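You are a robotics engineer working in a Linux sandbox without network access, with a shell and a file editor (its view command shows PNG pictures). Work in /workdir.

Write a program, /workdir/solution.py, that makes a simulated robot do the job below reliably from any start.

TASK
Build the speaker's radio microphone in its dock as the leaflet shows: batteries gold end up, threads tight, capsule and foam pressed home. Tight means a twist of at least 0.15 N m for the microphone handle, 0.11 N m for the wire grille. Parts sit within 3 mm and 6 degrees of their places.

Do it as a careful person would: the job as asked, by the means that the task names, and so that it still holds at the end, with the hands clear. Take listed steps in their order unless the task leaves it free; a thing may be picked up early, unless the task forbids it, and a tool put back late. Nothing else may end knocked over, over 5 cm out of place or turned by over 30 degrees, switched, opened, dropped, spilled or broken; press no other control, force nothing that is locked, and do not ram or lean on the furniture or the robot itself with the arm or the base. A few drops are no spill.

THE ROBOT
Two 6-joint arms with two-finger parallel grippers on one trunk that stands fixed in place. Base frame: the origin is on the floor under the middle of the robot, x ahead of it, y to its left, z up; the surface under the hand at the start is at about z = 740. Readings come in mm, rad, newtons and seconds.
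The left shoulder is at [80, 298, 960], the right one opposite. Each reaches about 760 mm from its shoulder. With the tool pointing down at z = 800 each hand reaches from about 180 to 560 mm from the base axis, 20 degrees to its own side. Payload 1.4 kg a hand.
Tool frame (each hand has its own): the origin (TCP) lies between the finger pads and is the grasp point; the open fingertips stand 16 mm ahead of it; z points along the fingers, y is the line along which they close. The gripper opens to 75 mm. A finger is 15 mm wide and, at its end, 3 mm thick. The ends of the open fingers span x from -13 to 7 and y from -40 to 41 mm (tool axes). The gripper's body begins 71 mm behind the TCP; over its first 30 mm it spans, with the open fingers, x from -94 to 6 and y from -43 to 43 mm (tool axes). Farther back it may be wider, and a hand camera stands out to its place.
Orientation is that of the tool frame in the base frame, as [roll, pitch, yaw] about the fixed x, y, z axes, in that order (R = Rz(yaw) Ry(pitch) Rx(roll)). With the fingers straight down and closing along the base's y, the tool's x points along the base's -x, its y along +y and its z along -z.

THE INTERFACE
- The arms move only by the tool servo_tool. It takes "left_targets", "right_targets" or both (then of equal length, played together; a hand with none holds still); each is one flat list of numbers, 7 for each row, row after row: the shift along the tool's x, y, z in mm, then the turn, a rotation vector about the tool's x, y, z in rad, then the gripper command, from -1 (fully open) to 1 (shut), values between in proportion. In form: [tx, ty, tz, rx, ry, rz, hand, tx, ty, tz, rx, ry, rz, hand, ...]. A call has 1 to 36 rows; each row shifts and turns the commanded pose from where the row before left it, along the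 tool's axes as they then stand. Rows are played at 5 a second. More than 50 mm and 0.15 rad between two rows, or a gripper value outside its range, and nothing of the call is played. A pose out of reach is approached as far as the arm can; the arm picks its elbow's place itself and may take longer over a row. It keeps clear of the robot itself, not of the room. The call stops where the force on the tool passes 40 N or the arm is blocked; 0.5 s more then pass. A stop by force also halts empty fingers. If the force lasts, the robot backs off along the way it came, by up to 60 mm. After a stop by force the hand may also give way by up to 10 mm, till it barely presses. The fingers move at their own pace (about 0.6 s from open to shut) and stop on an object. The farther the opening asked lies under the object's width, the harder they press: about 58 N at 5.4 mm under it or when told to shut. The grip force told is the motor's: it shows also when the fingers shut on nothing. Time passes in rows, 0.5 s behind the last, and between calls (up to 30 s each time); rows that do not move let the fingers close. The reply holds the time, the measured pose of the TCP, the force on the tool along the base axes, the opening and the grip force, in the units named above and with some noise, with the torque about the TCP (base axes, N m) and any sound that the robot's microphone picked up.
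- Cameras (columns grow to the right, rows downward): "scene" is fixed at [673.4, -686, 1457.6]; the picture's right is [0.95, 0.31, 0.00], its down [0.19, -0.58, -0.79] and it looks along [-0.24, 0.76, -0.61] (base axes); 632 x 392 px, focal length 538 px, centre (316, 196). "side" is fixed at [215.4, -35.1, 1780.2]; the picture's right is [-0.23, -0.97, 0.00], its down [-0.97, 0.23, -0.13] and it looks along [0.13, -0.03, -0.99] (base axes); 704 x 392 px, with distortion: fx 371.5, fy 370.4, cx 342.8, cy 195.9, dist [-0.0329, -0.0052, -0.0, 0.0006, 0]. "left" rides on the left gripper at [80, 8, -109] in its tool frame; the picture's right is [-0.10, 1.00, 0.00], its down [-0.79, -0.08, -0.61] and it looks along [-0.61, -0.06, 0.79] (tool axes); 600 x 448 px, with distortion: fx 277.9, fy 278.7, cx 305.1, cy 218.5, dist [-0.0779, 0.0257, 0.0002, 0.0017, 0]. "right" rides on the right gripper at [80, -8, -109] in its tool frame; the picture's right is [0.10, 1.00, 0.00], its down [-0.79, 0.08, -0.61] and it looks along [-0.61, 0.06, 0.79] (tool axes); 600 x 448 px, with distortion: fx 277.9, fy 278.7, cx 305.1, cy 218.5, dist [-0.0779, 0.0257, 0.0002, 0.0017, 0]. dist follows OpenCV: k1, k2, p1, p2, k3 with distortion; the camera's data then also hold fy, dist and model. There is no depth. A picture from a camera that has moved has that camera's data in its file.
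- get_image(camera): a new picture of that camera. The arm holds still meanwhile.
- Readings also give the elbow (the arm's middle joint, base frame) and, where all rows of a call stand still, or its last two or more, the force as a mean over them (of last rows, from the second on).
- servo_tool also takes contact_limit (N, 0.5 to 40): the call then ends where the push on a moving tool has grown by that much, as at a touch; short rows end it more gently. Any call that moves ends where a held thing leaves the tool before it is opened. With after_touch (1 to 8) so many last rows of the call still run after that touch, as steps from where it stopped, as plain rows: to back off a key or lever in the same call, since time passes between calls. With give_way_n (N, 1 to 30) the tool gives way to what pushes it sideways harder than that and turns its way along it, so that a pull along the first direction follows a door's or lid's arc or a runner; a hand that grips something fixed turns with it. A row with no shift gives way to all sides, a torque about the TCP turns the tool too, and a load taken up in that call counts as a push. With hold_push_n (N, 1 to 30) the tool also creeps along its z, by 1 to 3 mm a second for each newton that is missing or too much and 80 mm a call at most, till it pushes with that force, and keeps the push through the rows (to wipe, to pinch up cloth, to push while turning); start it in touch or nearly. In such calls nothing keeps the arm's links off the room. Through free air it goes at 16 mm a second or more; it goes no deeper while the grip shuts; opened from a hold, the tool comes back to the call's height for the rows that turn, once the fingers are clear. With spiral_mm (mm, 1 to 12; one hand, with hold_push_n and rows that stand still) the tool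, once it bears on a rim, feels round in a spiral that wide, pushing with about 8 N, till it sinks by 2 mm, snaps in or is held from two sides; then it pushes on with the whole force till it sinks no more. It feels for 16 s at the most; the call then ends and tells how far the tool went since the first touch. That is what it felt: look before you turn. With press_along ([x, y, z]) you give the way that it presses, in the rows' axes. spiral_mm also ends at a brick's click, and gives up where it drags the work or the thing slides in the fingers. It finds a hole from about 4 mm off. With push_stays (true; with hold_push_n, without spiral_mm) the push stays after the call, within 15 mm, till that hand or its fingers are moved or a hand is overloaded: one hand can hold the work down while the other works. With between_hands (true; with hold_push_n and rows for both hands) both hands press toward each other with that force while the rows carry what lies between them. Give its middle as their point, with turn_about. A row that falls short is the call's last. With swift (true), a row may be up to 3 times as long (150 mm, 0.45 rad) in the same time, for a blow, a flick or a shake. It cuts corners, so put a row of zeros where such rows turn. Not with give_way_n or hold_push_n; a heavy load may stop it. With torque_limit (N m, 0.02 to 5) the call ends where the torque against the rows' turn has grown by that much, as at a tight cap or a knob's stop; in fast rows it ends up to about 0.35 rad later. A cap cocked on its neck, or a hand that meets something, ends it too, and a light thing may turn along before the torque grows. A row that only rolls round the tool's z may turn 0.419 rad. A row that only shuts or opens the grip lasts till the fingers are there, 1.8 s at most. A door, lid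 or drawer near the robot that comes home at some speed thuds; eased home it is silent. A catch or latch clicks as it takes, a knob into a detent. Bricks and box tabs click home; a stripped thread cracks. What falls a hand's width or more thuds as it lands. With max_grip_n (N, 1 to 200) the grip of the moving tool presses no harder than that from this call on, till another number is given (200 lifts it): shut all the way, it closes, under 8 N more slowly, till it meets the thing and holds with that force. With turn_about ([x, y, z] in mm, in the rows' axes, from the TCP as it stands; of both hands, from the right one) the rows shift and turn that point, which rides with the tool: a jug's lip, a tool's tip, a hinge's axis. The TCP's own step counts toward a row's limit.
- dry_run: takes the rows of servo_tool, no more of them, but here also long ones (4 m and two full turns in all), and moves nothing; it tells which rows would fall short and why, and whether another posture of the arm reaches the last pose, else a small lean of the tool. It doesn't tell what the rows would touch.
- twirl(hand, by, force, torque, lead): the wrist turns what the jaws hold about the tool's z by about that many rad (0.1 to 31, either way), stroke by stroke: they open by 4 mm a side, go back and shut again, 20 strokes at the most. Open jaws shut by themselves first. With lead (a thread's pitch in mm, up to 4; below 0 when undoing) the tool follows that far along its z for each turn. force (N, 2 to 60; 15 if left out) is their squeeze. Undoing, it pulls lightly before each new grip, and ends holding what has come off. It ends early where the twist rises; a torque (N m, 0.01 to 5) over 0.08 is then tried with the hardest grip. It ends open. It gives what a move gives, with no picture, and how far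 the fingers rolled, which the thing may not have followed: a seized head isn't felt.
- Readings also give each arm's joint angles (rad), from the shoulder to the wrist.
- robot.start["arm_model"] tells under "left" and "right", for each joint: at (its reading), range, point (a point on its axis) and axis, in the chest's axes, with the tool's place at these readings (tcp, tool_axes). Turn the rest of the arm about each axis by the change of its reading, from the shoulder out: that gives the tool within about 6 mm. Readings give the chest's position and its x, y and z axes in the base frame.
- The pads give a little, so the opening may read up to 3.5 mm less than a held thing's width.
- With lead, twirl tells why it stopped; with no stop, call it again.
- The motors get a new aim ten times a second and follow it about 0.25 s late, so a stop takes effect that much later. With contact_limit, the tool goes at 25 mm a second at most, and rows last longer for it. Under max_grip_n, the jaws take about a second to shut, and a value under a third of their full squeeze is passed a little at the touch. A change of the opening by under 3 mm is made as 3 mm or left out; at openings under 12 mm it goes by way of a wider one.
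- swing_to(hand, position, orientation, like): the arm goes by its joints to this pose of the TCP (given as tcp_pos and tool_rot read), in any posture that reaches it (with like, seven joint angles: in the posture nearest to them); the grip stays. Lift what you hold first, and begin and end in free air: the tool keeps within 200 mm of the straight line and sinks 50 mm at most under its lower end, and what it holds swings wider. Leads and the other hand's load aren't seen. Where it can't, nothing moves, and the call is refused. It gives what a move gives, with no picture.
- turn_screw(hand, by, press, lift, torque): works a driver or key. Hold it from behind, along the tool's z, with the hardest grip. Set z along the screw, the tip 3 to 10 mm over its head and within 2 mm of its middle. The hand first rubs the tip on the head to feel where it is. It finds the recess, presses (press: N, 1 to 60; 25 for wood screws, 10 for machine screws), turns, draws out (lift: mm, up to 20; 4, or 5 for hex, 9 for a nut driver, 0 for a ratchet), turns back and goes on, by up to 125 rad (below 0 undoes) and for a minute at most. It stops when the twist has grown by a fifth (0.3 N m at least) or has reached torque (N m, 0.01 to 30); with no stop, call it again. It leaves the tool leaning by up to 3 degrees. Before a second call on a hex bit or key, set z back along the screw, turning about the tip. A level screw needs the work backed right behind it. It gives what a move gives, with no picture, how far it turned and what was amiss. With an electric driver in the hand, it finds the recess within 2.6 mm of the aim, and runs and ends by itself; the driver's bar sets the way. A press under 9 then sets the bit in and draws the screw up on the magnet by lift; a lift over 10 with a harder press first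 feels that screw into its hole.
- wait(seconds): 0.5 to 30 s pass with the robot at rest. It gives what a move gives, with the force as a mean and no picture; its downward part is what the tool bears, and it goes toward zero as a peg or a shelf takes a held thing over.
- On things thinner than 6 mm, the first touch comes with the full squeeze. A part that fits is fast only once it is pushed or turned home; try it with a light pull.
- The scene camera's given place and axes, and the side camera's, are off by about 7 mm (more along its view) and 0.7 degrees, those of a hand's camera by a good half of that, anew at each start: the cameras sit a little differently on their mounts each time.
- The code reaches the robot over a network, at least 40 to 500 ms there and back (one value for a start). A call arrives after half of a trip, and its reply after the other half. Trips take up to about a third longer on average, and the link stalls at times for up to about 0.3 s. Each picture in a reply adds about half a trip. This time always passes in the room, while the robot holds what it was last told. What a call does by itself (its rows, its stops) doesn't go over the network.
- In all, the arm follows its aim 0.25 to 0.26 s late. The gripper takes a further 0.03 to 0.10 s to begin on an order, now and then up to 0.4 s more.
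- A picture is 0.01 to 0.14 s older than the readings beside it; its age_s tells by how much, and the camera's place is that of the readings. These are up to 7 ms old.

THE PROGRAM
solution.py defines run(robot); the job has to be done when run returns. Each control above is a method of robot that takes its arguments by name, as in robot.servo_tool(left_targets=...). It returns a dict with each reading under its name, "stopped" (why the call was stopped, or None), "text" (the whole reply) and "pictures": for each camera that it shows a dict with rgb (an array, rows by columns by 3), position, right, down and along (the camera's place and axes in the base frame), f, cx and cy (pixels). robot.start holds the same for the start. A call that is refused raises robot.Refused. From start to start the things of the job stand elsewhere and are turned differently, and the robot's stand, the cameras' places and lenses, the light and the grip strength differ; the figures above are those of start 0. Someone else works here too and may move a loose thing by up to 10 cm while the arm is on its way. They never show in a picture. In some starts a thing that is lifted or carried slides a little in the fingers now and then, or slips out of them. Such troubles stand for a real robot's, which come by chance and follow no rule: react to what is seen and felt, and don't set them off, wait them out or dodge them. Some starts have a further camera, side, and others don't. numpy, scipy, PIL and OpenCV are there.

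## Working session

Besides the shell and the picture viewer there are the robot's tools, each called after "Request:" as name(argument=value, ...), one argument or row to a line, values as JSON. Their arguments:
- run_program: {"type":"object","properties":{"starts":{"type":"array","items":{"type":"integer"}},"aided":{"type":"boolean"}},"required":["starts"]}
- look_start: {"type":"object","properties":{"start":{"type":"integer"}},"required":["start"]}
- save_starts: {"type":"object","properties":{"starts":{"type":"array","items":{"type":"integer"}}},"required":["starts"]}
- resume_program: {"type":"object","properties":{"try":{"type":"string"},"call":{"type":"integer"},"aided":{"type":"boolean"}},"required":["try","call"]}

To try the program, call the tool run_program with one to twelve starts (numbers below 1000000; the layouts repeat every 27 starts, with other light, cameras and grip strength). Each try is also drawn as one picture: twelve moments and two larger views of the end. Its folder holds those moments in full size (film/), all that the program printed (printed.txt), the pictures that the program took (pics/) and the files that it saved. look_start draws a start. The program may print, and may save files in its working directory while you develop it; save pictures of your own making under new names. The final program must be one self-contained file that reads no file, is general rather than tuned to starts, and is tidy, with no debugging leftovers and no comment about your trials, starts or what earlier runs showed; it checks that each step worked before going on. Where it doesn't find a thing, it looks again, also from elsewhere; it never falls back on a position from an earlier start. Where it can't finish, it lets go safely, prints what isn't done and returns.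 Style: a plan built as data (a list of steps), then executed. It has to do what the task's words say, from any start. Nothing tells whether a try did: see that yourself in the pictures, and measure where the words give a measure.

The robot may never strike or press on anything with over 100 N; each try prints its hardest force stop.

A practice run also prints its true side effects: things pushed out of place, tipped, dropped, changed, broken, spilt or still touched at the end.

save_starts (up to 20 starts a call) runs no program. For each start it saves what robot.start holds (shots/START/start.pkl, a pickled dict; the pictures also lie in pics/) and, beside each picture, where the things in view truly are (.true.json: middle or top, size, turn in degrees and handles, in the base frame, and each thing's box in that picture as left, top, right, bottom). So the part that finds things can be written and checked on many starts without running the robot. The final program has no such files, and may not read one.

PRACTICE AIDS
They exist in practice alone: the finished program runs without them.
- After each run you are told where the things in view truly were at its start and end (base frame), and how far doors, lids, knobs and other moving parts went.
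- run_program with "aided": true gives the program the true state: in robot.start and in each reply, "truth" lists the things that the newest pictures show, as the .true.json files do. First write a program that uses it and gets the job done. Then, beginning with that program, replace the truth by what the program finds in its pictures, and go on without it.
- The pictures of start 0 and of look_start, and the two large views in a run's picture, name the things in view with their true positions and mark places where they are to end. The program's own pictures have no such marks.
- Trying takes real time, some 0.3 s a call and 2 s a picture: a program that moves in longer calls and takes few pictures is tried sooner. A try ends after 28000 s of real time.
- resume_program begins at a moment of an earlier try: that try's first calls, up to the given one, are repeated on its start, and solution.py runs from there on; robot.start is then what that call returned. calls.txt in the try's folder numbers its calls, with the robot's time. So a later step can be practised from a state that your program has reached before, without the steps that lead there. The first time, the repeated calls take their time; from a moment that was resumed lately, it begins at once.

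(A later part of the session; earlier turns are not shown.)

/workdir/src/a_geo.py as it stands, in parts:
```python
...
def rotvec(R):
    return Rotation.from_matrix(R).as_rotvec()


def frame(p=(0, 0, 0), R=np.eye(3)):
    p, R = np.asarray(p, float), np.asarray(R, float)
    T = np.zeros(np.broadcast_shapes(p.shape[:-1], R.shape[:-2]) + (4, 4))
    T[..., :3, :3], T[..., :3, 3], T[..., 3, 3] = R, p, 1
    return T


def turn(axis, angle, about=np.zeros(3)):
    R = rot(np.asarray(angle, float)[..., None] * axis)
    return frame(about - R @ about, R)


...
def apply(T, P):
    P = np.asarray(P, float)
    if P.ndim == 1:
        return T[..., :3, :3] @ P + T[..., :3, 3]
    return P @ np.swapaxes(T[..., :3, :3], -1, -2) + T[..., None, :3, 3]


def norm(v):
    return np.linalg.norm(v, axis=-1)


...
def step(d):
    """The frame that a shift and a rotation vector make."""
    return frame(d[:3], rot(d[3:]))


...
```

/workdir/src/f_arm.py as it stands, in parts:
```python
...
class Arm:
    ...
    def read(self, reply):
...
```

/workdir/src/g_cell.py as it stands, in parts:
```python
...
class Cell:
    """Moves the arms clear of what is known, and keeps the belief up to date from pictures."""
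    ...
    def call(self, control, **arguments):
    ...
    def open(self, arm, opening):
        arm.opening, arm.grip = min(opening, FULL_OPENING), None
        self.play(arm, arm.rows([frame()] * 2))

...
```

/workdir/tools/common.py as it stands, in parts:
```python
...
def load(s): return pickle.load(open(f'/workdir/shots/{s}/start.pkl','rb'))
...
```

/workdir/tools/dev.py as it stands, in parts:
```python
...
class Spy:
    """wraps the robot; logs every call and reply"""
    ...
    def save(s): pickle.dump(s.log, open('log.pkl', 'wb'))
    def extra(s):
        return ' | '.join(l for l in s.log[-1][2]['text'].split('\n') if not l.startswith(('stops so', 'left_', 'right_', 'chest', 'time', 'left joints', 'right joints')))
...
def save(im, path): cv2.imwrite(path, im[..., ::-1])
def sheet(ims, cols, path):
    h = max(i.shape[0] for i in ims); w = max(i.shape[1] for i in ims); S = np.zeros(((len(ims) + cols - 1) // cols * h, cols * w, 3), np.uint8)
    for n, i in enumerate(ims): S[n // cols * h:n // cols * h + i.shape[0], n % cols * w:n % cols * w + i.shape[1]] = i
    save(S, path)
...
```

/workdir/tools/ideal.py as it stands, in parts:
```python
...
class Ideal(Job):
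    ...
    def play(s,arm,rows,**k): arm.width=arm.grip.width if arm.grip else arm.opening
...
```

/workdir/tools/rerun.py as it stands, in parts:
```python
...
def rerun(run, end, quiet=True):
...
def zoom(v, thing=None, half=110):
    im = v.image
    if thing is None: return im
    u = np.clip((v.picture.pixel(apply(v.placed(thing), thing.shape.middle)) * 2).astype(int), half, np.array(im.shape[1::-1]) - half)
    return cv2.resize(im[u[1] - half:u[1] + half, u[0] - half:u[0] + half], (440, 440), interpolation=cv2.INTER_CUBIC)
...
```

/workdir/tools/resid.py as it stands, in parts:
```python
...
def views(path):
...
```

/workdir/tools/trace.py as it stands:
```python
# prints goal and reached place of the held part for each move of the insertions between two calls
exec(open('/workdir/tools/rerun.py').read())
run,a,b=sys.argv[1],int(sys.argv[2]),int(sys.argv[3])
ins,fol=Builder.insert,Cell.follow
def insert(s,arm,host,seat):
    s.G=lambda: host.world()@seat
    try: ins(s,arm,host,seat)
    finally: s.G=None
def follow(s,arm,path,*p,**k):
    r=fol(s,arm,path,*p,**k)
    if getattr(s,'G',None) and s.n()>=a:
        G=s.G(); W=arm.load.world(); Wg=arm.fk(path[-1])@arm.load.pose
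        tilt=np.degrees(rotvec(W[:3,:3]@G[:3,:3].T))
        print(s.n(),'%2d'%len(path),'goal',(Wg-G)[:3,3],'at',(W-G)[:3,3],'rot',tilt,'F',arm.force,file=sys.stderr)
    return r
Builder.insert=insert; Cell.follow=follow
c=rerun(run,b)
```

```bash
cd /workdir; grep -v checkpoint runs/031_start1/out.txt | cut -c1-190 | head -70
```

```text
STEP six-sided ring
  pick six-sided ring left cost 11.5 opening 64 direct False
  [294] l w64.1 six-sid:0.01/201/1.0    six-sided ring est [646.1  72.6 744.2] tilt 0.1 yaw 31 | true [591.0, 57.0, 744.0] tilt 0 yaw -87.0 z [740.0, 749.0]
Setback: the six-sided ring is not where it should be.
  [295] review at [646.1  72.6 744.2]
  [332] survey: 15 views, missing []
STEP handle
  pick handle right cost 3.1 opening 58 direct True
  [334] r w58.0 handle:None    handle est [435.8 -58.2 759.1] tilt 89.9 yaw -107 | true [437.0, -61.0, 759.0] tilt 90 yaw 161.0 z [732.0, 786.0]
   [47] stopped: stopped in row 31 (right hand): the arm was blocked (hand on something outside); the commanded pose is now the measured one
Setback: the right arm was stopped: stopped in row 31 (right hand): the arm was blocked (hand on something outside); the commanded pose is now the measured one.
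  [337] review at [ 400.8 -533.   760. ]
  [343] survey: 3 views, missing []
STEP handle
  pick handle right cost 3.1 opening 58 direct True
  [345] r w58.0 handle:0.60/241/0.9    handle est [435.2 -57.8 759.2] tilt 89.6 yaw -108 | true [437.0, -61.0, 759.0] tilt 90 yaw 161.0 z [732.0, 786.0]
  [353] r w38.2 handle:0.64/228/1.0    handle est [434.8 -61.1 801.6] tilt 89.1 yaw -96 | true [437.0, -66.0, 802.0] tilt 89 yaw 160.0 z [775.0, 829.0]
  [355] r w38.2 handle:0.65/227/1.0 dock:0.70/119/0.3    handle est [ 400.3 -333.6  890.9] tilt 3.2 yaw 75 | true [400.0, -335.0, 892.0] tilt 4 yaw -79.0 z [838.0, 946.0]
  [359] r w38.2 handle:0.56/228/1.0 dock:0.65/139/0.3    handle est [ 399.1 -326.4  897.4] tilt 1.0 yaw 73 | true [399.0, -328.0, 898.0] tilt 1 yaw -81.0 z [845.0, 951.0]
  [363] r w38.2 handle:0.59/228/1.0 dock:0.62/141/0.3    handle est [ 397.5 -326.8  898.5] tilt 1.5 yaw 73 | true [397.0, -329.0, 899.0] tilt 2 yaw -81.0 z [846.0, 952.0]
  [367] r w38.2 handle:0.59/228/1.0 dock:0.68/141/0.3    handle est [ 397.7 -327.4  898.8] tilt 1.7 yaw 73 | true [397.0, -329.0, 899.0] tilt 2 yaw -81.0 z [845.0, 952.0]
  [371] r w38.2 handle:0.54/228/1.0 dock:0.63/140/0.3    handle est [ 398.5 -327.9  884.8] tilt 1.3 yaw 73 | true [398.0, -330.0, 885.0] tilt 2 yaw -81.0 z [831.0, 938.0]
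  [375] r w38.2 handle:0.55/228/1.0 dock:0.63/139/0.3    handle est [ 398.3 -327.7  884.6] tilt 1.1 yaw 73 | true [398.0, -329.0, 884.0] tilt 1 yaw -81.0 z [831.0, 937.0]
  [379] r w38.2 handle:0.56/228/1.0 dock:0.59/135/0.3    handle est [ 399.1 -328.5  884.3] tilt 1.1 yaw 73 | true [399.0, -330.0, 884.0] tilt 2 yaw -81.0 z [831.0, 937.0]
  [388] r w38.2 handle:0.59/228/1.0 dock:0.66/130/0.3    handle est [ 399.7 -328.3  884.3] tilt 0.7 yaw 72 | true [399.0, -330.0, 883.0] tilt 1 yaw -81.0 z [830.0, 936.0]
  [397] r w38.2 handle:0.57/228/1.0 dock:0.67/139/0.3    handle est [ 398.8 -327.1  884.1] tilt 1.0 yaw 73 | true [399.0, -329.0, 883.0] tilt 1 yaw -81.0 z [830.0, 936.0]
  [401] r w38.2 handle:0.59/228/1.0 dock:0.61/132/0.3    handle est [ 398.7 -328.9  882.7] tilt 0.6 yaw 72 | true [398.0, -331.0, 882.0] tilt 1 yaw -81.0 z [829.0, 935.0]
  [405] r w38.2 handle:0.60/228/1.0 dock:0.62/135/0.3    handle est [ 398.5 -328.7  883. ] tilt 0.7 yaw 72 | true [398.0, -331.0, 882.0] tilt 1 yaw -81.0 z [829.0, 935.0]
  [414] r w38.2 handle:0.59/228/1.0 dock:0.62/134/0.3    handle est [ 399.2 -328.7  884.5] tilt 1.0 yaw 72 | true [399.0, -331.0, 884.0] tilt 1 yaw -82.0 z [830.0, 937.0]
  [418] r w38.2 handle:0.55/228/1.0 dock:0.60/137/0.3    handle est [ 398.1 -328.2  884.6] tilt 0.8 yaw 72 | true [398.0, -330.0, 883.0] tilt 1 yaw -82.0 z [830.0, 936.0]
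  [422] r w38.2 handle:0.54/227/1.0 dock:0.63/138/0.3    handle est [ 398.3 -327.7  882.9] tilt 1.0 yaw 72 | true [398.0, -330.0, 882.0] tilt 1 yaw -82.0 z [829.0, 935.0]
  [431] r w38.2 handle:0.59/228/1.0 dock:0.62/136/0.3    handle est [ 398.6 -328.4  883.5] tilt 0.9 yaw 72 | true [398.0, -330.0, 882.0] tilt 1 yaw -82.0 z [829.0, 935.0]
  [435] r w38.2 handle:0.58/227/1.0 dock:0.63/133/0.3    handle est [ 398.8 -328.3  884. ] tilt 0.6 yaw 72 | true [398.0, -330.0, 883.0] tilt 1 yaw -82.0 z [830.0, 935.0]
  [441] r w38.2 handle:0.55/227/1.0 dock:0.61/139/0.3    handle est [ 397.5 -327.5  883.1] tilt 1.1 yaw 72 | true [397.0, -329.0, 882.0] tilt 1 yaw -82.0 z [828.0, 935.0]
  [450] r w38.2 handle:0.60/228/1.0 dock:0.62/135/0.3    handle est [ 399.  -329.4  884.4] tilt 0.9 yaw 72 | true [398.0, -331.0, 883.0] tilt 1 yaw -82.0 z [830.0, 936.0]
  [454] r w38.2 handle:0.60/227/1.0 dock:0.62/133/0.3    handle est [ 399.3 -329.3  884.9] tilt 0.9 yaw 72 | true [399.0, -331.0, 884.0] tilt 1 yaw -82.0 z [830.0, 937.0]
  [458] r w38.2 handle:0.58/228/1.0 dock:0.64/131/0.3    handle est [ 398.7 -328.5  885. ] tilt 0.5 yaw 72 | true [398.0, -331.0, 883.0] tilt 1 yaw -82.0 z [830.0, 936.0]
Setback: the handle does not go in.
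  [466] r w38.2 handle:0.63/229/1.0    handle est [ 395.7 -106.7  844.1] tilt 2.8 yaw 120 | true [398.0, -109.0, 843.0] tilt 2 yaw -34.0 z [789.0, 896.0]
  [473] r w54.4 handle:0.67/157/1.0    handle est [ 395.7 -108.2  792.3] tilt 0.1 yaw 120 | true [398.0, -111.0, 792.0] tilt 0 yaw -34.0 z [740.0, 845.0]
  [473] review at [ 398.4 -331.1  760. ]
  [479] survey: 3 views, missing []
STEP handle
  pick handle right cost 1.0 opening 58 direct True
  [481] r w58.0 handle:0.79/199/1.0    handle est [ 395.7 -108.2  792.2] tilt 0.2 yaw 120 | true [398.0, -111.0, 792.0] tilt 0 yaw -34.0 z [740.0, 845.0]
  [489] r w38.2 handle:0.69/271/1.0    handle est [ 399.6 -110.1  858. ] tilt 0.7 yaw 120 | true [402.0, -113.0, 859.0] tilt 0 yaw -34.0 z [806.0, 911.0]
  [491] r w38.2 handle:0.67/271/1.0 dock:0.71/310/0.7    handle est [ 401.9 -331.9  896.5] tilt 2.5 yaw 72 | true [402.0, -334.0, 897.0] tilt 3 yaw -83.0 z [843.0, 951.0]
  [495] r w38.2 handle:0.67/270/1.0 dock:0.69/323/0.7    handle est [ 404.2 -328.1  895.4] tilt 0.7 yaw 72 | true [404.0, -331.0, 896.0] tilt 1 yaw -83.0 z [843.0, 949.0]
  [499] r w38.2 handle:0.66/270/1.0 dock:0.70/324/0.7    handle est [ 404.1 -328.   895.5] tilt 0.7 yaw 72 | true [404.0, -330.0, 896.0] tilt 1 yaw -83.0 z [843.0, 949.0]
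  [503] r w38.2 handle:0.64/270/1.0 dock:0.67/324/0.7    handle est [ 403.9 -328.2  896. ] tilt 0.6 yaw 72 | true [404.0, -331.0, 896.0] tilt 1 yaw -82.0 z [843.0, 949.0]
  [507] r w38.2 handle:0.66/273/1.0 dock:0.70/334/0.7    handle est [ 404.  -328.2  884.6] tilt 0.2 yaw 72 | true [404.0, -331.0, 885.0] tilt 1 yaw -83.0 z [832.0, 938.0]
  [511] r w38.2 handle:0.66/274/1.0 dock:0.73/331/0.7    handle est [ 403.2 -328.5  884.4] tilt 0.2 yaw 72 | true [404.0, -331.0, 884.0] tilt 1 yaw -83.0 z [831.0, 937.0]
  [515] r w38.2 handle:0.62/273/1.0 dock:0.72/334/0.7    handle est [ 403.2 -328.4  884.4] tilt 0.3 yaw 72 | true [404.0, -331.0, 884.0] tilt 1 yaw -83.0 z [831.0, 937.0]
  [523] r w52.2 handle:0.75/205/1.0    handle est [ 401.8 -328.4  871.1] tilt 0.4 yaw 72 | true [402.0, -331.0, 871.0] tilt 0 yaw -83.0 z [819.0, 924.0]
  [525] r w52.2 handle:0.65/197/1.0    handle est [ 402.2 -328.4  870.3] tilt 0.2 yaw 72 | true [402.0, -331.0, 871.0] tilt 0 yaw -83.0 z [819.0, 924.0]
   [258] stopped: stopped in row 4 (right hand): the torque grew by the amount asked; the commanded pose is now the measured one
   [264] stopped: stopped in row 4 (right hand): the torque grew by the amount asked; the commanded pose is now the measured one
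  [561] r w51.8 handle:0.69/204/1.0    handle est [ 402.7 -329.   867.4] tilt 0.4 yaw 72 | true [402.0, -331.0, 867.0] tilt 0 yaw -90.0 z [815.0, 920.0]
STEP six-sided ring
  pick six-sided ring left cost 8.7 opening 28 direct False
  [564] l w28.4 six-sid:0.86/218/1.0    six-sided ring est [587.4  61.9 744. ] tilt 0.2 yaw 33 | true [591.0, 57.0, 744.0] tilt 0 yaw -87.0 z [740.0, 749.0]
  [572] l w6.1 six-sid:0.89/178/0.8    six-sided ring est [585.4  61.  782.8] tilt 1.2 yaw 33 | true [589.0, 55.0, 783.0] tilt 1 yaw -87.0 z [778.0, 788.0]
  [576] l w5.8 six-sid:0.91/179/0.8    six-sided ring est [399.4 -96.6 781.4] tilt 0.1 yaw -15 | true [402.0, -100.0, 781.0] tilt 0 yaw -135.0 z [776.0, 786.0]
  [583] l w24.5 six-sid:0.84/221/1.0    six-sided ring est [399.7 -97.  744.1] tilt 0.1 yaw -16 | true [402.0, -100.0, 744.0] tilt 0 yaw -136.0 z [740.0, 749.0]
  pick six-sided ring right cost 1.0 opening 28 direct True
  [588] r w27.7 six-sid:0.90/209/0.9    six-sided ring est [399.6 -96.9 744.1] tilt 0.2 yaw -16 | true [402.0, -100.0, 744.0] tilt 0 yaw -136.0 z [740.0, 749.0]
  [593] r w8.3 six-sid:0.89/191/0.7    six-sided ring est [400.9 -95.8 783.8] tilt 1.2 yaw -18 | true [403.0, -99.0, 785.0] tilt 0 yaw -139.0 z [780.0, 789.0]
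  [595] r w8.3 six-sid:0.87/195/0.7 dock:0.71/283/0.7    six-sided ring est [ 402.  -329.6  944.4] tilt 0.4 yaw 42 | true [401.0, -332.0, 945.0] tilt 1 yaw -79.0 z [940.0, 950.0]
  [599] r w8.3 six-sid:0.86/195/0.7 dock:0.74/298/0.7    six-sided ring est [ 400.8 -328.4  926.6] tilt 0.8 yaw 42 | true [400.0, -331.0, 927.0] tilt 1 yaw -78.0 z [922.0, 932.0]
  [601] r w8.3 six-sid:0.86/196/0.7 dock:0.70/296/0.7    six-sided ring est [ 402.6 -329.2  928.4] tilt 0.2 yaw 42 | true [402.0, -332.0, 929.0] tilt 1 yaw -78.0 z [924.0, 934.0]
```

```bash
cd /workdir && cat > /tmp/t1.py <<'E'
exec(open('/workdir/tools/rerun.py').read())
log=pickle.load(open('runs/031_start1/log.pkl','rb'))
base=289
for i,(n,k,r) in enumerate(log):
    if 318<=i+base<=337:
        if n=='servo_tool':
            a=[x for x in k if x.endswith('targets')][0]; h=a.split('_')[0]
            print(i+base,h,len(k[a])//7,np.array(r[h+'_tcp_pos']),np.round(r[h+'_joint angles'],2).tolist(),r['stopped'], '|', [l for l in r['text'].split('\n') if not l.startswith(('left_','right_','chest','time','stops so','left j','right j'))][:3])
        else: print(i+base,n,k)
E
python3 /tmp/t1.py | cut -c1-330
```

```text
318 left 10 [ 216.8  487.  1009.1] [-0.89, 0.04, 0.0, 1.67, 1.4, 1.54, 0.0] None | []
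319 right 7 [ 495.  -358.5  947.1] [-0.23, 0.76, 0.0, 0.9, 1.53, 1.57, 1.52] None | ['right hand out of reach, approached as far as the arm can: row 4 (row 4: joint 4 at its end (1 is at the shoulder); short by 12.0 mm and 0.07 rad)']
320 get_image {'camera': 'right'}
321 right 5 [ 493.  -367.   945.7] [-0.24, 0.76, 0.0, 0.9, 1.53, 1.6, 1.52] None | ['right hand out of reach, approached as far as the arm can: row 1 (row 1: joint 4 at its end (1 is at the shoulder); short by 21.0 mm and 0.07 rad)']
322 get_image {'camera': 'right'}
323 right 8 [ 560.4 -385.3  925.7] [-0.25, 1.08, 0.0, 0.4, 1.52, 1.57, 1.08] None | ['right hand out of reach, approached as far as the arm can: row 5 (row 5: joint 4 at its end (1 is at the shoulder); short by 20.0 mm and 0.122 rad)']
324 get_image {'camera': 'right'}
325 wait {'seconds': 0.5}
326 get_image {'camera': 'right'}
327 right 5 [ 559.9 -385.5  925.2] [-0.25, 1.09, 0.0, 0.38, 1.52, 1.57, 1.08] None | ['right hand out of reach, approached as far as the arm can: row 1 (row 1: joint 4 at its end (1 is at the shoulder); short by 30.0 mm and 0.087 rad)']
328 get_image {'camera': 'right'}
329 right 6 [ 558.8 -382.5  924.5] [-0.25, 1.1, 0.0, 0.36, 1.54, 1.55, 1.07] None | ['right hand out of reach, approached as far as the arm can: row 1 (row 1: joint 4 at its end (1 is at the shoulder); short by 15.0 mm and 0.105 rad)']
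330 get_image {'camera': 'right'}
331 right 10 [ 482.7 -301.4  905.9] [-0.11, 0.42, 0.0, 1.63, 0.98, 1.53, 2.05] None | ['right hand out of reach, approached as far as the arm can: row 8 (row 8: joint 6 at its end (1 is at the shoulder); short by 15.0 mm and 0.122 rad)']
332 get_image {'camera': 'right'}
333 right 13 [ 556.4 -461.1  761.3] [-0.28, 0.79, 0.0, 1.87, -0.35, 1.76, 0.36] None | []
334 get_image {'camera': 'right'}
335 right 1 [ 557.2 -461.3  762.3] [-0.29, 0.79, 0.0, 1.93, -0.47, 1.73, 0.32] None | []
336 right 36 [ 402.  -532.7  765.4] [-0.38, 0.68, 0.0, 2.45, -0.69, 2.36, 2.06] stopped in row 31 (right hand): the arm was blocked (hand on something outside); the commanded pose is now the measured one | ['right hand out of reach, approached as far as the arm can: row 30 (row 30: joint 6 at its end (1 is at the shoulder); shor
337 right 16 [ 395.7 -491.9  853.8] [-0.32, 0.19, 0.0, 2.44, -0.06, 2.28, 2.0] None | []
```

```bash
cd /workdir && cat > /tmp/t2.py <<'E'
exec(open('/workdir/tools/rerun.py').read())
log=pickle.load(open('runs/031_start1/log.pkl','rb'))
c=pickle.load(open('runs/027_start1/cp_289.pkl','rb'))
a=c.arms[1]
print('checkpoint aim',np.round(a.aim,2).tolist(),'reading',np.round(a.reading,2).tolist())
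print('resumed reading',np.round(log[0][2]['right_joint angles'],2).tolist())
def told(r,h): return frame(r[h+'_tcp_pos'], Rotation.from_euler('xyz', r[h+'_tool_rot']).as_matrix())
T=told(log[0][2],'right')
for i,(n,k,r) in enumerate(log[:48]):
    if n=='servo_tool' and 'right_targets' in k:
        for row in np.reshape(k['right_targets'],(-1,7)): T=T@step(row[:6])
        print(i+289,T[:3,3],told(r,'right')[:3,3],np.degrees(norm(rotvec((inv(T)@told(r,'right'))[:3,:3]))).round(1), 'out of reach' in r['text'])
print([l for l in log[30][2]['text'].split('\n') if 'reach' in l]); print(log[30][2].keys())
E
python3 /tmp/t2.py | cut -c1-600; grep -l "out of reach" runs/02[5-9]*/calls.txt | head; python3 - <<'E'
import pickle,glob
for f in sorted(glob.glob('/workdir/runs/02[5-9]*/log.pkl')):
    log=pickle.load(open(f,'rb'))
    x=[(i,[l for l in r['text'].split('\n') if 'out of reach' in l][0][40:170]) for i,(n,k,r) in enumerate(log) if 'out of reach' in r.get('text','')]
    print(f,len(x),x[:3])
E
```

```text
checkpoint aim [0.04, 0.28, 1.62, 1.27, 1.56, -1.68] reading [0.03, 0.28, 1.65, 1.25, 1.55, -1.68]
resumed reading [-0.21, 0.3, 0.0, 1.54, 1.39, 1.6, 1.82]
290 [ 660.2 -321.7  999.8] [ 424.7 -323.1  969.9] 138.1 True
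296 [ 672.1 -351.2  999.6] [ 427.3 -320.   970.1] 137.7 True
305 [ 669.3 -352.9 1000.4] [ 430.5 -320.3  970.3] 137.9 False
319 [ 523.4 -413.6  983.3] [ 495.  -358.5  947.1] 112.0 True
321 [ 382.7 -335.1  999.1] [ 493.  -367.   945.7] 121.7 True
323 [ 286.4 -446.1  990.3] [ 560.4 -385.3  925.7] 95.9 True
327 [ 238.9 -604.6  986.1] [ 559.9 -385.5  925.2] 118.0 True
329 [ 334.7 -648.2  983.8] [ 558.8 -382.5  924.5] 77.1 True
331 [ 426.9 -539.1  975.6] [ 482.7 -301.4  905.9] 97.7 True
333 [ 239.1 -541.   822.2] [ 556.4 -461.1  761.3] 99.0 False
335 [ 238.7 -558.3  838. ] [ 557.2 -461.3  762.3] 98.2 False
336 [ 301.4 -231.4  791.1] [ 402.  -532.7  765.4] 108.7 True
['right hand out of reach, approached as far as the arm can: row 4 (row 4: joint 4 at its end (1 is at the shoulder); short by 12.0 mm and 0.07 rad)']
dict_keys(['stopped', 'text', 'time', 'left_tcp_pos', 'left_tool_rot', 'left_force', 'left_ft_torque', 'left_gripper_width', 'left_grip_force', 'left_joint angles', 'left_elbow', 'right_tcp_pos', 'right_tool_rot', 'right_force', 'right_ft_torque', 'right_gripper_width', 'right_grip_force', 'right_joint angles', 'right_elbow', 'right hand out of reach, approached as far as the arm can', "right joints allow a turn about the tool's z of", 'chest position', 'chest axes', 'truth', 'pictures'])
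/workdir/runs/025_start0/log.pkl 0 []
/workdir/runs/025_start1/log.pkl 0 []
/workdir/runs/025_start3/log.pkl 0 []
/workdir/runs/025_start4/log.pkl 0 []
/workdir/runs/026_start0/log.pkl 0 []
/workdir/runs/027_start1/log.pkl 0 []
/workdir/runs/027_start3/log.pkl 0 []
/workdir/runs/028_start1/log.pkl 0 []
/workdir/runs/029_start1/log.pkl 0 []
```

```bash
cd /workdir; cat > /tmp/t3.py <<'E'
exec(open('/workdir/tools/rerun.py').read())
run,a,b=sys.argv[1],int(sys.argv[2]),int(sys.argv[3])
fol=Cell.follow
def follow(s,arm,path,*p,**k):
    r=fol(s,arm,path,*p,**k)
    if s.n()>=a:
        m=lambda v: ' '.join('%4.0f'%x for x in v*1000)
        print(s.n(),'%2d'%len(path),'q',np.round(arm.q,2).tolist(),'miss',m(path[-1]-arm.q),'| aim-read',m(arm.aim-arm.reading),'| droop',m(arm.droop),'F',arm.force, file=sys.stderr)
    return r
Cell.follow=follow
c=rerun(run,b)
E
python3 /tmp/t3.py 031_start1 354 382 2>&1 | cut -c1-220
```

```text
354  2 q [-0.51, 0.55, 1.77, 1.09, 0.87, 1.26] miss   -5  -68   51  -37  -55   32 | aim-read   -9  -53   64  -83  -14    7 | droop   -1  -55   58  -60   10   -1 F [-0.9  0.  -0.7]
356  1 q [-0.51, 0.52, 1.83, 1.03, 0.84, 1.29] miss   -5   -8    6  -25  -18    4 | aim-read   -8  -79   66  -81  -25    7 | droop   -3  -58   60  -60   -6    1 F [ 1.4 -0.4 -2. ]
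357  1 q [-0.51, 0.51, 1.83, 1.03, 0.82, 1.28] miss   -2   -3    4  -23    2    6 | aim-read   -7  -77   66  -80  -22   11 | droop   -3  -59   60  -60   -5    3 F [ 0.1  0.7 -0.5]
358  1 q [-0.51, 0.51, 1.84, 1.03, 0.82, 1.29] miss   -1   -1    1  -20    2    3 | aim-read   -8  -77   63  -77  -20   11 | droop   -4  -59   60  -60   -4    4 F [ 0.5 -0.2 -0.9]
360  1 q [-0.51, 0.51, 1.84, 1.02, 0.82, 1.29] miss   -0    2   -1  -20    2    2 | aim-read   -7  -74   61  -77  -20   11 | droop   -4  -59   60  -60   -3    5 F [ 1.  -0.3 -0.5]
361  1 q [-0.51, 0.51, 1.84, 1.02, 0.82, 1.29] miss    0    3   -1  -19    2    2 | aim-read   -7  -73   60  -76  -19   11 | droop   -4  -58   59  -60   -2    6 F [ 0.6 -0.1 -1.2]
362  1 q [-0.51, 0.51, 1.84, 1.04, 0.82, 1.29] miss    0   -0    2  -32    2    4 | aim-read   -7  -75   63  -89  -18   14 | droop   -4  -58   60  -60   -2    7 F [-1.3  0.4 -1.3]
364  1 q [-0.51, 0.51, 1.84, 1.03, 0.82, 1.29] miss    2    1    2  -31    3    4 | aim-read   -5  -73   64  -88  -17   16 | droop   -3  -57   60  -60   -1    9 F [ 0.  -0.1 -1.1]
365  1 q [-0.51, 0.51, 1.83, 1.04, 0.82, 1.29] miss    2    1    4  -33    2    5 | aim-read   -4  -73   66  -90   -9   18 | droop   -2  -57   60  -60    0   11 F [-0.4  0.  -2.1]
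366  1 q [-0.51, 0.51, 1.83, 1.04, 0.82, 1.29] miss    1    0    5  -34    0   -0 | aim-read   -4  -73   67  -91  -10   15 | droop   -2  -57   60  -60    1   11 F [-0.7  0.4 -1.2]
368  1 q [-0.51, 0.54, 1.86, 0.98, 0.81, 1.29] miss    0   -4   -2  -26    8    0 | aim-read   -5  -51   60  -82   -3   15 | droop   -2  -58   59  -60    4   11 F [-0.5  0.4 -0.4]
369  1 q [-0.51, 0.54, 1.86, 0.98, 0.82, 1.3] miss    2   -3   -2  -25    4   -4 | aim-read   -3  -78   59  -82   -3   11 | droop   -1  -59   58  -60    5    9 F [-0.4 -0.1 -1.4]
370  1 q [-0.51, 0.54, 1.85, 0.98, 0.82, 1.29] miss    0   -2    3  -27    1    2 | aim-read   -4  -78   64  -84   -4    7 | droop   -1  -60   60  -60    6   10 F [ 0.   0.1 -2.1]
372  1 q [-0.51, 0.53, 1.86, 0.98, 0.82, 1.29] miss    1    1    2  -25   -0    2 | aim-read   -3  -75   63  -82   -5    7 | droop   -0  -59   60  -60    6   10 F [ 1.4 -0.5 -1.6]
373  1 q [-0.51, 0.53, 1.86, 0.98, 0.82, 1.29] miss    1    3   -3  -20    1    0 | aim-read   -2  -73   59  -77   -5    6 | droop   -0  -58   59  -60    6   11 F [ 1.6 -0.6 -1.2]
374  1 q [-0.51, 0.53, 1.86, 0.98, 0.82, 1.29] miss    2    1   -0  -21    0    3 | aim-read   -1  -48   52  -78   -5    9 | droop    1  -58   59  -60    6   12 F [ 0.1  0.1 -0.8]
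376  1 q [-0.51, 0.54, 1.86, 0.98, 0.82, 1.29] miss    0   -5   -0  -23    2   -2 | aim-read   -2  -53   53  -80   -2   14 | droop    1  -60   59  -60    7   11 F [-0.6  0.7 -1.1]
377  1 q [-0.51, 0.54, 1.86, 0.98, 0.82, 1.3] miss   -1   -1    1  -20   -1   -3 | aim-read   -3  -77   54  -77   -5   12 | droop    1  -60   59  -60    6   10 F [-0.1  0.4 -1.7]
378  1 q [-0.51, 0.54, 1.85, 0.98, 0.82, 1.29] miss    0   -0    5  -23   -4    0 | aim-read   -2  -77   58  -80   -8    5 | droop    1  -60   60  -60    5   10 F [ 1.1 -0.2 -1.5]
380  3 q [-0.51, 0.55, 1.87, 0.96, 0.82, 1.28] miss    0    3   -2  -23    3    8 | aim-read   -2  -41   64  -90   19   13 | droop    1  -60   60  -60    5   10 F [-0.1 -0.9  3.2]
381 17 q [-0.51, 0.54, 1.87, 0.96, 0.82, 1.29] miss   -7    3   -2  -20   -2   -1 | aim-read   -3  -66   64  -88   21   13 | droop    1  -60   60  -60    5   10 F [ 0.8 -0.8  1.5]
382  3 q [-0.51, 0.55, 1.87, 0.95, 0.81, 1.3] miss   -4   12    2  -34    7   -6 | aim-read   -6  -31   68 -102   31    8 | droop    1  -60   60  -60    5   10 F [-0.7  0.5  3.6]
```

```bash
cd /workdir && cat > solution.py <<'E'
exec(open('/workdir/tools/dev.py').read())
def run(robot):
    spy=Spy(robot); c=Job(spy); a=c.arms[1]
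    m=lambda v: ' '.join('%4.0f'%x for x in v*1000)
    def say(t): print(t,'aim-read',m(a.aim-a.reading),'droop',m(a.droop),'t',c.reply['time'], spy.extra()[:150])
    A=a.ik(frame([330,-330,950])@DOWN); B=a.ik(frame([450,-50,900])@turn(Z,1)@turn(Y,-.4)@DOWN)
    def tour(t):
        for q in (A,B,A): c.follow(a,[q]); say(t)
    def swing(q):
        T=a.chain.fk(q)
        c.call('swing_to',hand='right',position=T[:3,3].tolist(),orientation=Rotation.from_matrix(T[:3,:3]).as_euler('xyz').tolist(),like=np.insert(q,2,0).tolist()); a.aim=q; say('swing')
    tour('plain')
    swing(a.aim); tour('after swing')
    c.play(a,[[5,0,-5,.06,.08,0,-1]]); say('desync'); tour('desynced')
    a.droop*=0
    swing(a.reading); swing(a.aim); tour('after swing')
    a.droop*=0
    swing(B); swing(A)
    spy.save()
E
```

```text
(no output)
```

Request:
run_program(
  starts=[1],
  aided=true,
)

```text
start 1: the program ran to its end; ended at 31 s after 18 calls; force stops 0; side effects: none; picture: runs/032_start1/film.png
truly, at the start (base frame, mm): microphone dock middle [669.0, -142.0, 755.0], turned -149.0 degrees; battery barrel middle [555.0, 180.0, 778.0], turned -165.0 degrees; slim battery middle [394.0, -258.0, 765.0], turned 100.0 degrees; slim battery middle [550.0, -275.0, 765.0], turned 34.0 degrees; six-sided ring middle [649.0, 67.0, 744.0], turned -90.0 degrees; channel ring middle [514.0, -145.0, 744.0], turned 77.0 degrees; microphone handle middle [438.0, -104.0, 760.0], turned 70.0 degrees; microphone capsule middle [419.0, 59.0, 751.0], turned 176.0 degrees; wire grille middle [496.0, -307.0, 766.0], turned 2.0 degrees; foam windscreen middle [681.0, -325.0, 763.0], turned -81.0 degrees; pizza box left front ear middle [415.0, 374.0, 741.0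], turned to -0.0 degrees (shut 90.0, open 0.0); pizza box left side middle [415.0, 491.0, 741.0], turned to 0.0 degrees (shut 90.0, open 0.0); capsule holder middle [498.0, -222.0, 748.0], turned -90.0 degrees; pizza box front wall middle [526.0, 374.0, 741.0], turned to -0.0 degrees (shut 90.0, open 0.0); pizza box left back ear middle [415.0, 607.0, 741.0], turned to 0.0 degrees (shut 90.0, open 0.0); pizza box wall top middle [526.0, 346.0, 741.0], turned to -0.0 degrees (shut 90.0, open 0.0)
truly, at the end (base frame, mm): microphone dock middle [669.0, -142.0, 755.0], turned -149.0 degrees; battery barrel middle [555.0, 180.0, 778.0], turned -165.0 degrees; slim battery middle [394.0, -258.0, 765.0], turned 100.0 degrees; slim battery middle [550.0, -275.0, 765.0], turned 34.0 degrees; six-sided ring middle [649.0, 67.0, 744.0], turned -90.0 degrees; channel ring middle [514.0, -145.0, 744.0], turned 77.0 degrees; microphone handle middle [438.0, -104.0, 760.0], turned 70.0 degrees; microphone capsule middle [419.0, 59.0, 751.0], turned 176.0 degrees; wire grille middle [496.0, -307.0, 766.0], turned 2.0 degrees; foam windscreen middle [681.0, -325.0, 763.0], turned -81.0 degrees; pizza box left front ear middle [415.0, 374.0, 741.0], turned to -0.0 degrees (shut 90.0, open 0.0); pizza box left side middle [415.0, 491.0, 741.0], turned to 0.0 degrees (shut 90.0, open 0.0); capsule holder middle [498.0, -222.0, 748.0], turned -90.0 degrees; pizza box front wall middle [526.0, 374.0, 741.0], turned to -0.0 degrees (shut 90.0, open 0.0); pizza box left back ear middle [415.0, 607.0, 741.0], turned to 0.0 degrees (shut 90.0, open 0.0); pizza box wall top middle [526.0, 346.0, 741.0], turned to -0.0 degrees (shut 90.0, open 0.0)
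truly, parts that move: pizza box left front ear turns from 90 (shut) to 0 (open) degrees: -0 at the start, -0 to -0 on the way, -0 at the end; pizza box left side turns from 90 (shut) to 0 (open) degrees: 0 at the start, 0 to 0 on the way, 0 at the end; pizza box front wall turns from 90 (shut) to 0 (open) degrees: -0 at the start, -0 to -0 on the way, -0 at the end; pizza box left back ear turns from 90 (shut) to 0 (open) degrees: 0 at the start, 0 to 0 on the way, 0 at the end; pizza box wall top turns from 90 (shut) to 0 (open) degrees: -0 at the start, -0 to -0 on the way, -0 at the end
plain aim-read   -3  -14   13  -10    2  -10 droop   -0   -0    4   -3   -1   -2 t 1.4 
plain aim-read    2    3   -1   -3   -3   -3 droop   -1   -4    3   -2   -0   -1 t 4.0 
plain aim-read   -6  -20   17    4    4    3 droop   -1   -6    7   -1    0   -1 t 6.7 
swing aim-read   -5  -11    8    3    4    4 droop   -1   -6    7   -1    0   -1 t 7.5 
after swing aim-read   -0   10    4    3    5    4 droop    0   -4    4   -0    1   -1 t 8.4 
after swing aim-read    2   14   -6   -6   -4   -2 droop   -0   -2    2   -2    0    1 t 11.0 
after swing aim-read   -2  -10    6    5    1    6 droop    0   -0    2    0   -1    1 t 13.7 
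desync aim-read  -27  -41   54  -86  -60  -32 droop    0   -0    2    0   -1    1 t 14.5 
desynced aim-read  -29  -40   52  -85  -66  -37 droop  -24  -24   43  -60  -56  -29 t 15.3 
desynced aim-read   -4  -59   50  -92  -15   -7 droop   -9  -60   48  -60  -16   -5 t 17.9 
desynced aim-read  -38  -63   68  -81  -63  -29 droop  -32  -56   60  -60  -60  -31 t 20.6 
swing aim-read   -0   -1    1    0    2    2 droop   -0   -0    0   -0   -0   -0 t 21.4 
swing aim-read    0   -1    1    0    2    2 droop   -0   -0    0   -0   -0   -0 t 22.3 
after swing aim-read   -5    6    9   -4   -5   -7 droop   -1   -3    2   -1   -1   -1 t 23.1 
after swing aim-read    4    6    3  -12    0    1 droop   -0   -4    4   -5    1    2 t 26.0 
after swing aim-read   -4  -18   15    1    4    4 droop   -1   -5    7   -3    1    1 t 28.7 
swing aim-read   -7   14  -12    5   -4   -4 droop   -0   -0    0   -0    0    0 t 29.9 
swing aim-read   -2  -10    4    7   -1    5 droop   -0   -0    0   -0    0    0 t 31.2
```

```bash
cd /workdir; grep -v checkpoint runs/031_start1/out.txt | cut -c1-175 | sed -n 70,112p; cat > /tmp/t4.py <<'E'
exec(open('/workdir/tools/rerun.py').read())
c=rerun('031_start1',625)
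a=c.arms[1]; t=a.load
print('tip in ring',apply(inv(t.pose),[0,0,15.2]))
ims=[zoom(v,None) for v in c.views[-2:]]
sheet([cv2.resize(i[250:750,300:900],None,fx=1.3,fy=1.3) for i in ims],2,'view/a.png')
E
python3 /tmp/t4.py; python3 tools/trace.py 031_start1 596 625 2>&1 | cut -c1-150
```

```text
  [601] r w8.3 six-sid:0.86/196/0.7 dock:0.70/296/0.7    six-sided ring est [ 402.6 -329.2  928.4] tilt 0.2 yaw 42 | true [402.0, -332.0, 929.0] tilt 1 yaw -78.0 z [924.0, 934
  [609] r w7.9 six-sid:0.85/195/0.7 dock:0.68/297/0.7    six-sided ring est [ 401.7 -327.8  929. ] tilt 0.5 yaw 42 | true [401.0, -331.0, 930.0] tilt 1 yaw -79.0 z [925.0, 934
  [616] r w7.9 six-sid:0.89/194/0.7 dock:0.70/299/0.7    six-sided ring est [ 400.8 -327.7  927.4] tilt 0.4 yaw 42 | true [400.0, -331.0, 928.0] tilt 1 yaw -79.0 z [923.0, 933
  [625] r w7.9 six-sid:0.88/194/0.7 dock:0.73/295/0.7    six-sided ring est [ 402.4 -328.4  930. ] tilt 0.3 yaw 42 | true [402.0, -331.0, 930.0] tilt 1 yaw -79.0 z [925.0, 935
  [633] r w7.9 six-sid:0.86/193/0.7 dock:0.72/297/0.7    six-sided ring est [ 401.1 -327.5  928.3] tilt 0.1 yaw 42 | true [400.0, -330.0, 929.0] tilt 1 yaw -79.0 z [924.0, 934
  [641] r w7.9 six-sid:0.85/195/0.7 dock:0.69/297/0.7    six-sided ring est [ 401.8 -328.1  929.1] tilt 0.5 yaw 42 | true [401.0, -331.0, 930.0] tilt 1 yaw -79.0 z [925.0, 934
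Setback: the six-sided ring does not go in.
  [649] r w7.6 six-sid:0.88/192/0.7    six-sided ring est [399.1 -92.2 784.3] tilt 4.5 yaw 0 | true [401.0, -95.0, 785.0] tilt 5 yaw -120.0 z [777.0, 792.0]
  [655] r w23.8 six-sid:0.91/207/0.9    six-sided ring est [397.9 -93.5 744.1] tilt 0.1 yaw 1 | true [400.0, -96.0, 744.0] tilt 0 yaw -120.0 z [740.0, 749.0]
  [655] review at [ 385.7 -325.4  760. ]
  [661] survey: 3 views, missing []
STEP six-sided ring
  pick six-sided ring right cost 1.0 opening 28 direct True
  [663] r w29.5 six-sid:0.90/217/1.0    six-sided ring est [397.9 -93.6 744.1] tilt 0.2 yaw 1 | true [400.0, -96.0, 744.0] tilt 0 yaw -120.0 z [740.0, 749.0]
  [668] r w7.6 six-sid:0.90/194/0.7    six-sided ring est [398.7 -94.2 783.2] tilt 1.0 yaw 1 | true [401.0, -97.0, 783.0] tilt 0 yaw -120.0 z [779.0, 788.0]
  [670] r w7.2 six-sid:0.90/193/0.8 dock:0.70/286/0.7    six-sided ring est [ 399.7 -329.1  943.4] tilt 4.6 yaw 56 | true [399.0, -330.0, 943.0] tilt 6 yaw -64.0 z [935.0, 950
  [674] r w7.2 six-sid:0.92/194/0.8 dock:0.72/307/0.7    six-sided ring est [ 402.3 -328.9  926.7] tilt 0.5 yaw 57 | true [401.0, -330.0, 926.0] tilt 1 yaw -63.0 z [920.0, 931
  [681] r w7.2 six-sid:0.90/194/0.8 dock:0.75/309/0.8    six-sided ring est [ 402.7 -329.   927.8] tilt 0.2 yaw 57 | true [402.0, -330.0, 927.0] tilt 1 yaw -63.0 z [922.0, 932
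  [690] r w7.2 six-sid:0.88/193/0.8 dock:0.73/309/0.8    six-sided ring est [ 401.7 -329.2  927.8] tilt 0.3 yaw 57 | true [401.0, -331.0, 927.0] tilt 1 yaw -64.0 z [921.0, 932
  [698] r w7.2 six-sid:0.77/193/0.8 dock:0.76/306/0.8    six-sided ring est [ 402.4 -329.   930.1] tilt 0.3 yaw 57 | true [401.0, -330.0, 929.0] tilt 2 yaw -63.0 z [924.0, 935
  [707] r w7.2 six-sid:0.77/192/0.8 dock:0.75/307/0.7    six-sided ring est [ 401.6 -328.9  928.9] tilt 0.1 yaw 57 | true [401.0, -330.0, 928.0] tilt 3 yaw -63.0 z [922.0, 934
  [715] r w7.2 six-sid:0.89/192/0.8 dock:0.74/306/0.7    six-sided ring est [ 402.4 -328.8  929.1] tilt 3.3 yaw 57 | true [401.0, -331.0, 929.0] tilt 4 yaw -63.0 z [922.0, 935
  [719] r w7.2 six-sid:0.90/193/0.8 dock:0.75/304/0.7    six-sided ring est [ 403.7 -328.3  931.3] tilt 0.8 yaw 57 | true [403.0, -330.0, 931.0] tilt 1 yaw -64.0 z [926.0, 936
  [721] r w7.2 six-sid:0.90/193/0.8 dock:0.75/310/0.7    six-sided ring est [ 402.3 -328.4  927.6] tilt 0.2 yaw 57 | true [401.0, -331.0, 927.0] tilt 1 yaw -64.0 z [922.0, 932
  [727] r w22.3 six-sid:0.32/96/0.5    six-sided ring est [ 402.5 -329.1  897. ] tilt 0.2 yaw 57 | true [399.0, -331.0, 917.0] tilt 25 yaw -67.0 z [901.0, 934.0]
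Setback: the six-sided ring is not where it should be.
  [728] review at [ 402.5 -329.1  897. ]
  [816] survey: 39 views, missing ['six-sided ring']
STEP six-sided ring
STEP channel ring
  pick channel ring right cost 2.6 opening 60 direct True
  [818] r w60.5 channel:0.83/205/1.0    channel ring est [ 512.9 -141.3  744. ] tilt 0.7 yaw -0 | true [514.0, -145.0, 744.0] tilt 0 yaw 77.0 z [740.0, 749.0]
  [823] r w39.2 channel:0.93/223/0.9    channel ring est [ 510.7 -140.9  784.6] tilt 1.3 yaw -0 | true [512.0, -144.0, 785.0] tilt 0 yaw 77.0 z [780.0, 789.0]
  [825] r w39.2 channel:0.91/224/0.9 dock:0.69/280/0.7    channel ring est [ 404.6 -329.9  945.3] tilt 1.2 yaw -49 | true [404.0, -332.0, 946.0] tilt 1 yaw 28.0 z [941.0, 950.
  [828] r w39.2 channel:0.91/229/0.9 dock:0.69/289/0.7    channel ring est [ 401.  -329.8  928.6] tilt 0.6 yaw -49 | true [400.0, -332.0, 929.0] tilt 1 yaw 28.0 z [924.0, 934.
  [836] r w53.3 channel:0.74/86/0.4    channel ring est [ 401.6 -328.8  906.1] tilt 0.3 yaw -50 | true [401.0, -330.0, 906.0] tilt 0 yaw 28.0 z [902.0, 911.0]
STEP capsule
  pick capsule left cost 7.8 opening 42 direct True
  [841] l w42.1 capsule:0.66/101/1.0    capsule est [414.9  61.9 751.2] tilt 90.2 yaw 176 | true [419.0, 59.0, 751.0] tilt 90 yaw 176.0 z [740.0, 763.0]
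  [847] l w22.0 capsule:0.80/96/0.8    capsule est [415.6  61.9 789.9] tilt 90.7 yaw -173 | true [421.0, 59.0, 789.0] tilt 90 yaw -161.0 z [778.0, 801.0]
  [849] l w22.0 capsule:0.86/97/0.8 dock:None    capsule est [ 404.8 -327.   955.4] tilt 0.4 yaw -94 | true [405.0, -328.0, 955.0] tilt 1 yaw 85.0 z [938.0, 971.0]
  [853] l w22.0 capsule:0.68/59/0.5 dock:None    capsule est [ 400.4 -329.5  938.5] tilt 0.5 yaw -92 | true [401.0, -330.0, 936.0] tilt 0 yaw 87.0 z [919.0, 952.0]
  [857] l w22.0 capsule:0.75/63/0.5 dock:None    capsule est [ 401.1 -328.5  939.2] tilt 0.5 yaw -88 | true [402.0, -329.0, 937.0] tilt 1 yaw 92.0 z [920.0, 953.0]
tip in ring [-12.3  13.7   1.7]
596  1 goal [-0.  -0.  31.6] at [-1.8 -1.2 26.7] rot [-0.1  0.7 -0.2] F [ 0.  -0.5  0. ]
597  1 goal [-0.  -0.  31.6] at [-2.3 -0.7 28.9] rot [ 0.   0.7 -0.1] F [-1.4 -0.7 -0.7]
598  1 goal [-0.  -0.  31.6] at [-1.4  0.3 30. ] rot [0.3 0.3 0.1] F [ 0.5  0.  -0.5]
600  1 goal [-0.  -0.  31.6] at [ 0.2 -1.1 31.5] rot [-0.  -0.2 -0. ] F [-1.2  0.7 -1.3]
602  3 goal [-0.  -0.  25.6] at [ 0.7 -1.1 26.4] rot [-0.1 -0.1 -0. ] F [0.3 0.8 5.4]
603 17 goal [-0.  -0.  25.4] at [ 1.8  1.  26.6] rot [-0.  -0.1 -0.2] F [-0.4 -0.7  2. ]
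604  3 goal [-0.  -0.  22.4] at [ 1.7 -0.1 26.5] rot [ 0.  -0.6  0. ] F [0.6 0.4 2.4]
605 17 goal [-0.  -0.  25.5] at [ 1.6  1.8 26.4] rot [-0.1 -0.3  0. ] F [-1.6 -1.   1.6]
606  3 goal [-0.  -0.  22.4] at [ 1.8  0.1 25.8] rot [-0.  -0.3 -0.2] F [0.2 0.6 9.3]
607  1 goal [-0.  -0.  31.6] at [-1.  -0.5 29.3] rot [-0.2  0.4  0.2] F [ 0.2  0.3 -0.2]
608  1 goal [-0.  -0.  31.6] at [ 0.   0.6 32.1] rot [ 0.2 -0.1  0.2] F [ 0.3  0.  -0.2]
610  3 goal [-0.  -0.  25.6] at [ 0.1 -0.6 26.1] rot [-0.1  0.1 -0.3] F [-0.4 -0.2  4.6]
611 17 goal [-0.  -0.  25.1] at [ 1.6  1.  26.2] rot [ 0.4 -0.2 -0.3] F [0.  0.8 2.3]
612  3 goal [-0.  -0.  22.4] at [ 1.7  1.7 26. ] rot [ 0.1 -0.2  0.1] F [-0.5  0.9  3.9]
613 17 goal [-0. -0. 25.] at [ 2.3  2.2 26.4] rot [ 0.5 -0.5 -0.3] F [-0.3 -1.5  2. ]
614  3 goal [-0.  -0.  22.4] at [ 2.4  2.  26.1] rot [ 0.2 -0.4  0.1] F [0.8 1.4 6. ]
615  1 goal [-0.  -0.  31.6] at [-0.7 -0.  30.7] rot [-0.2  0.3 -0.3] F [ 1.3 -0.1 -0.7]
617  3 goal [-0.  -0.  25.6] at [-0.1  0.3 25.6] rot [ 0.   0.3 -0.2] F [-0.7  0.   4.1]
618 17 goal [-0.  -0.  24.6] at [ 0.9  1.4 25.9] rot [ 0.5 -0.2 -0.1] F [-0.8  0.   2. ]
619  3 goal [-0.  -0.  22.4] at [ 0.9  0.9 25.6] rot [ 0.1 -0.2 -0.1] F [0.1 0.4 7.8]
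620 17 goal [-0.  -0.  24.6] at [ 2.3  2.1 26.1] rot [ 0.4 -0.4  0. ] F [-1.   0.6  3.6]
621  3 goal [-0.  -0.  22.4] at [ 2.5  1.7 25.9] rot [ 0.2 -0.3  0. ] F [0.5 1.  5.7]
622  1 goal [-0.  -0.  31.6] at [ 0.8  0.9 32.6] rot [ 0.1 -0.1  0.1] F [0.9 0.3 0.3]
623  1 goal [-0.  -0.  31.6] at [ 1.   0.5 33.1] rot [ 0.1 -0.2 -0. ] F [0.8 1.  0.6]
624  1 goal [-0.  -0.  31.6] at [ 0.6 -0.4 32.9] rot [-0.1 -0.2 -0. ] F [ 1.  -0.2  0.3]
```

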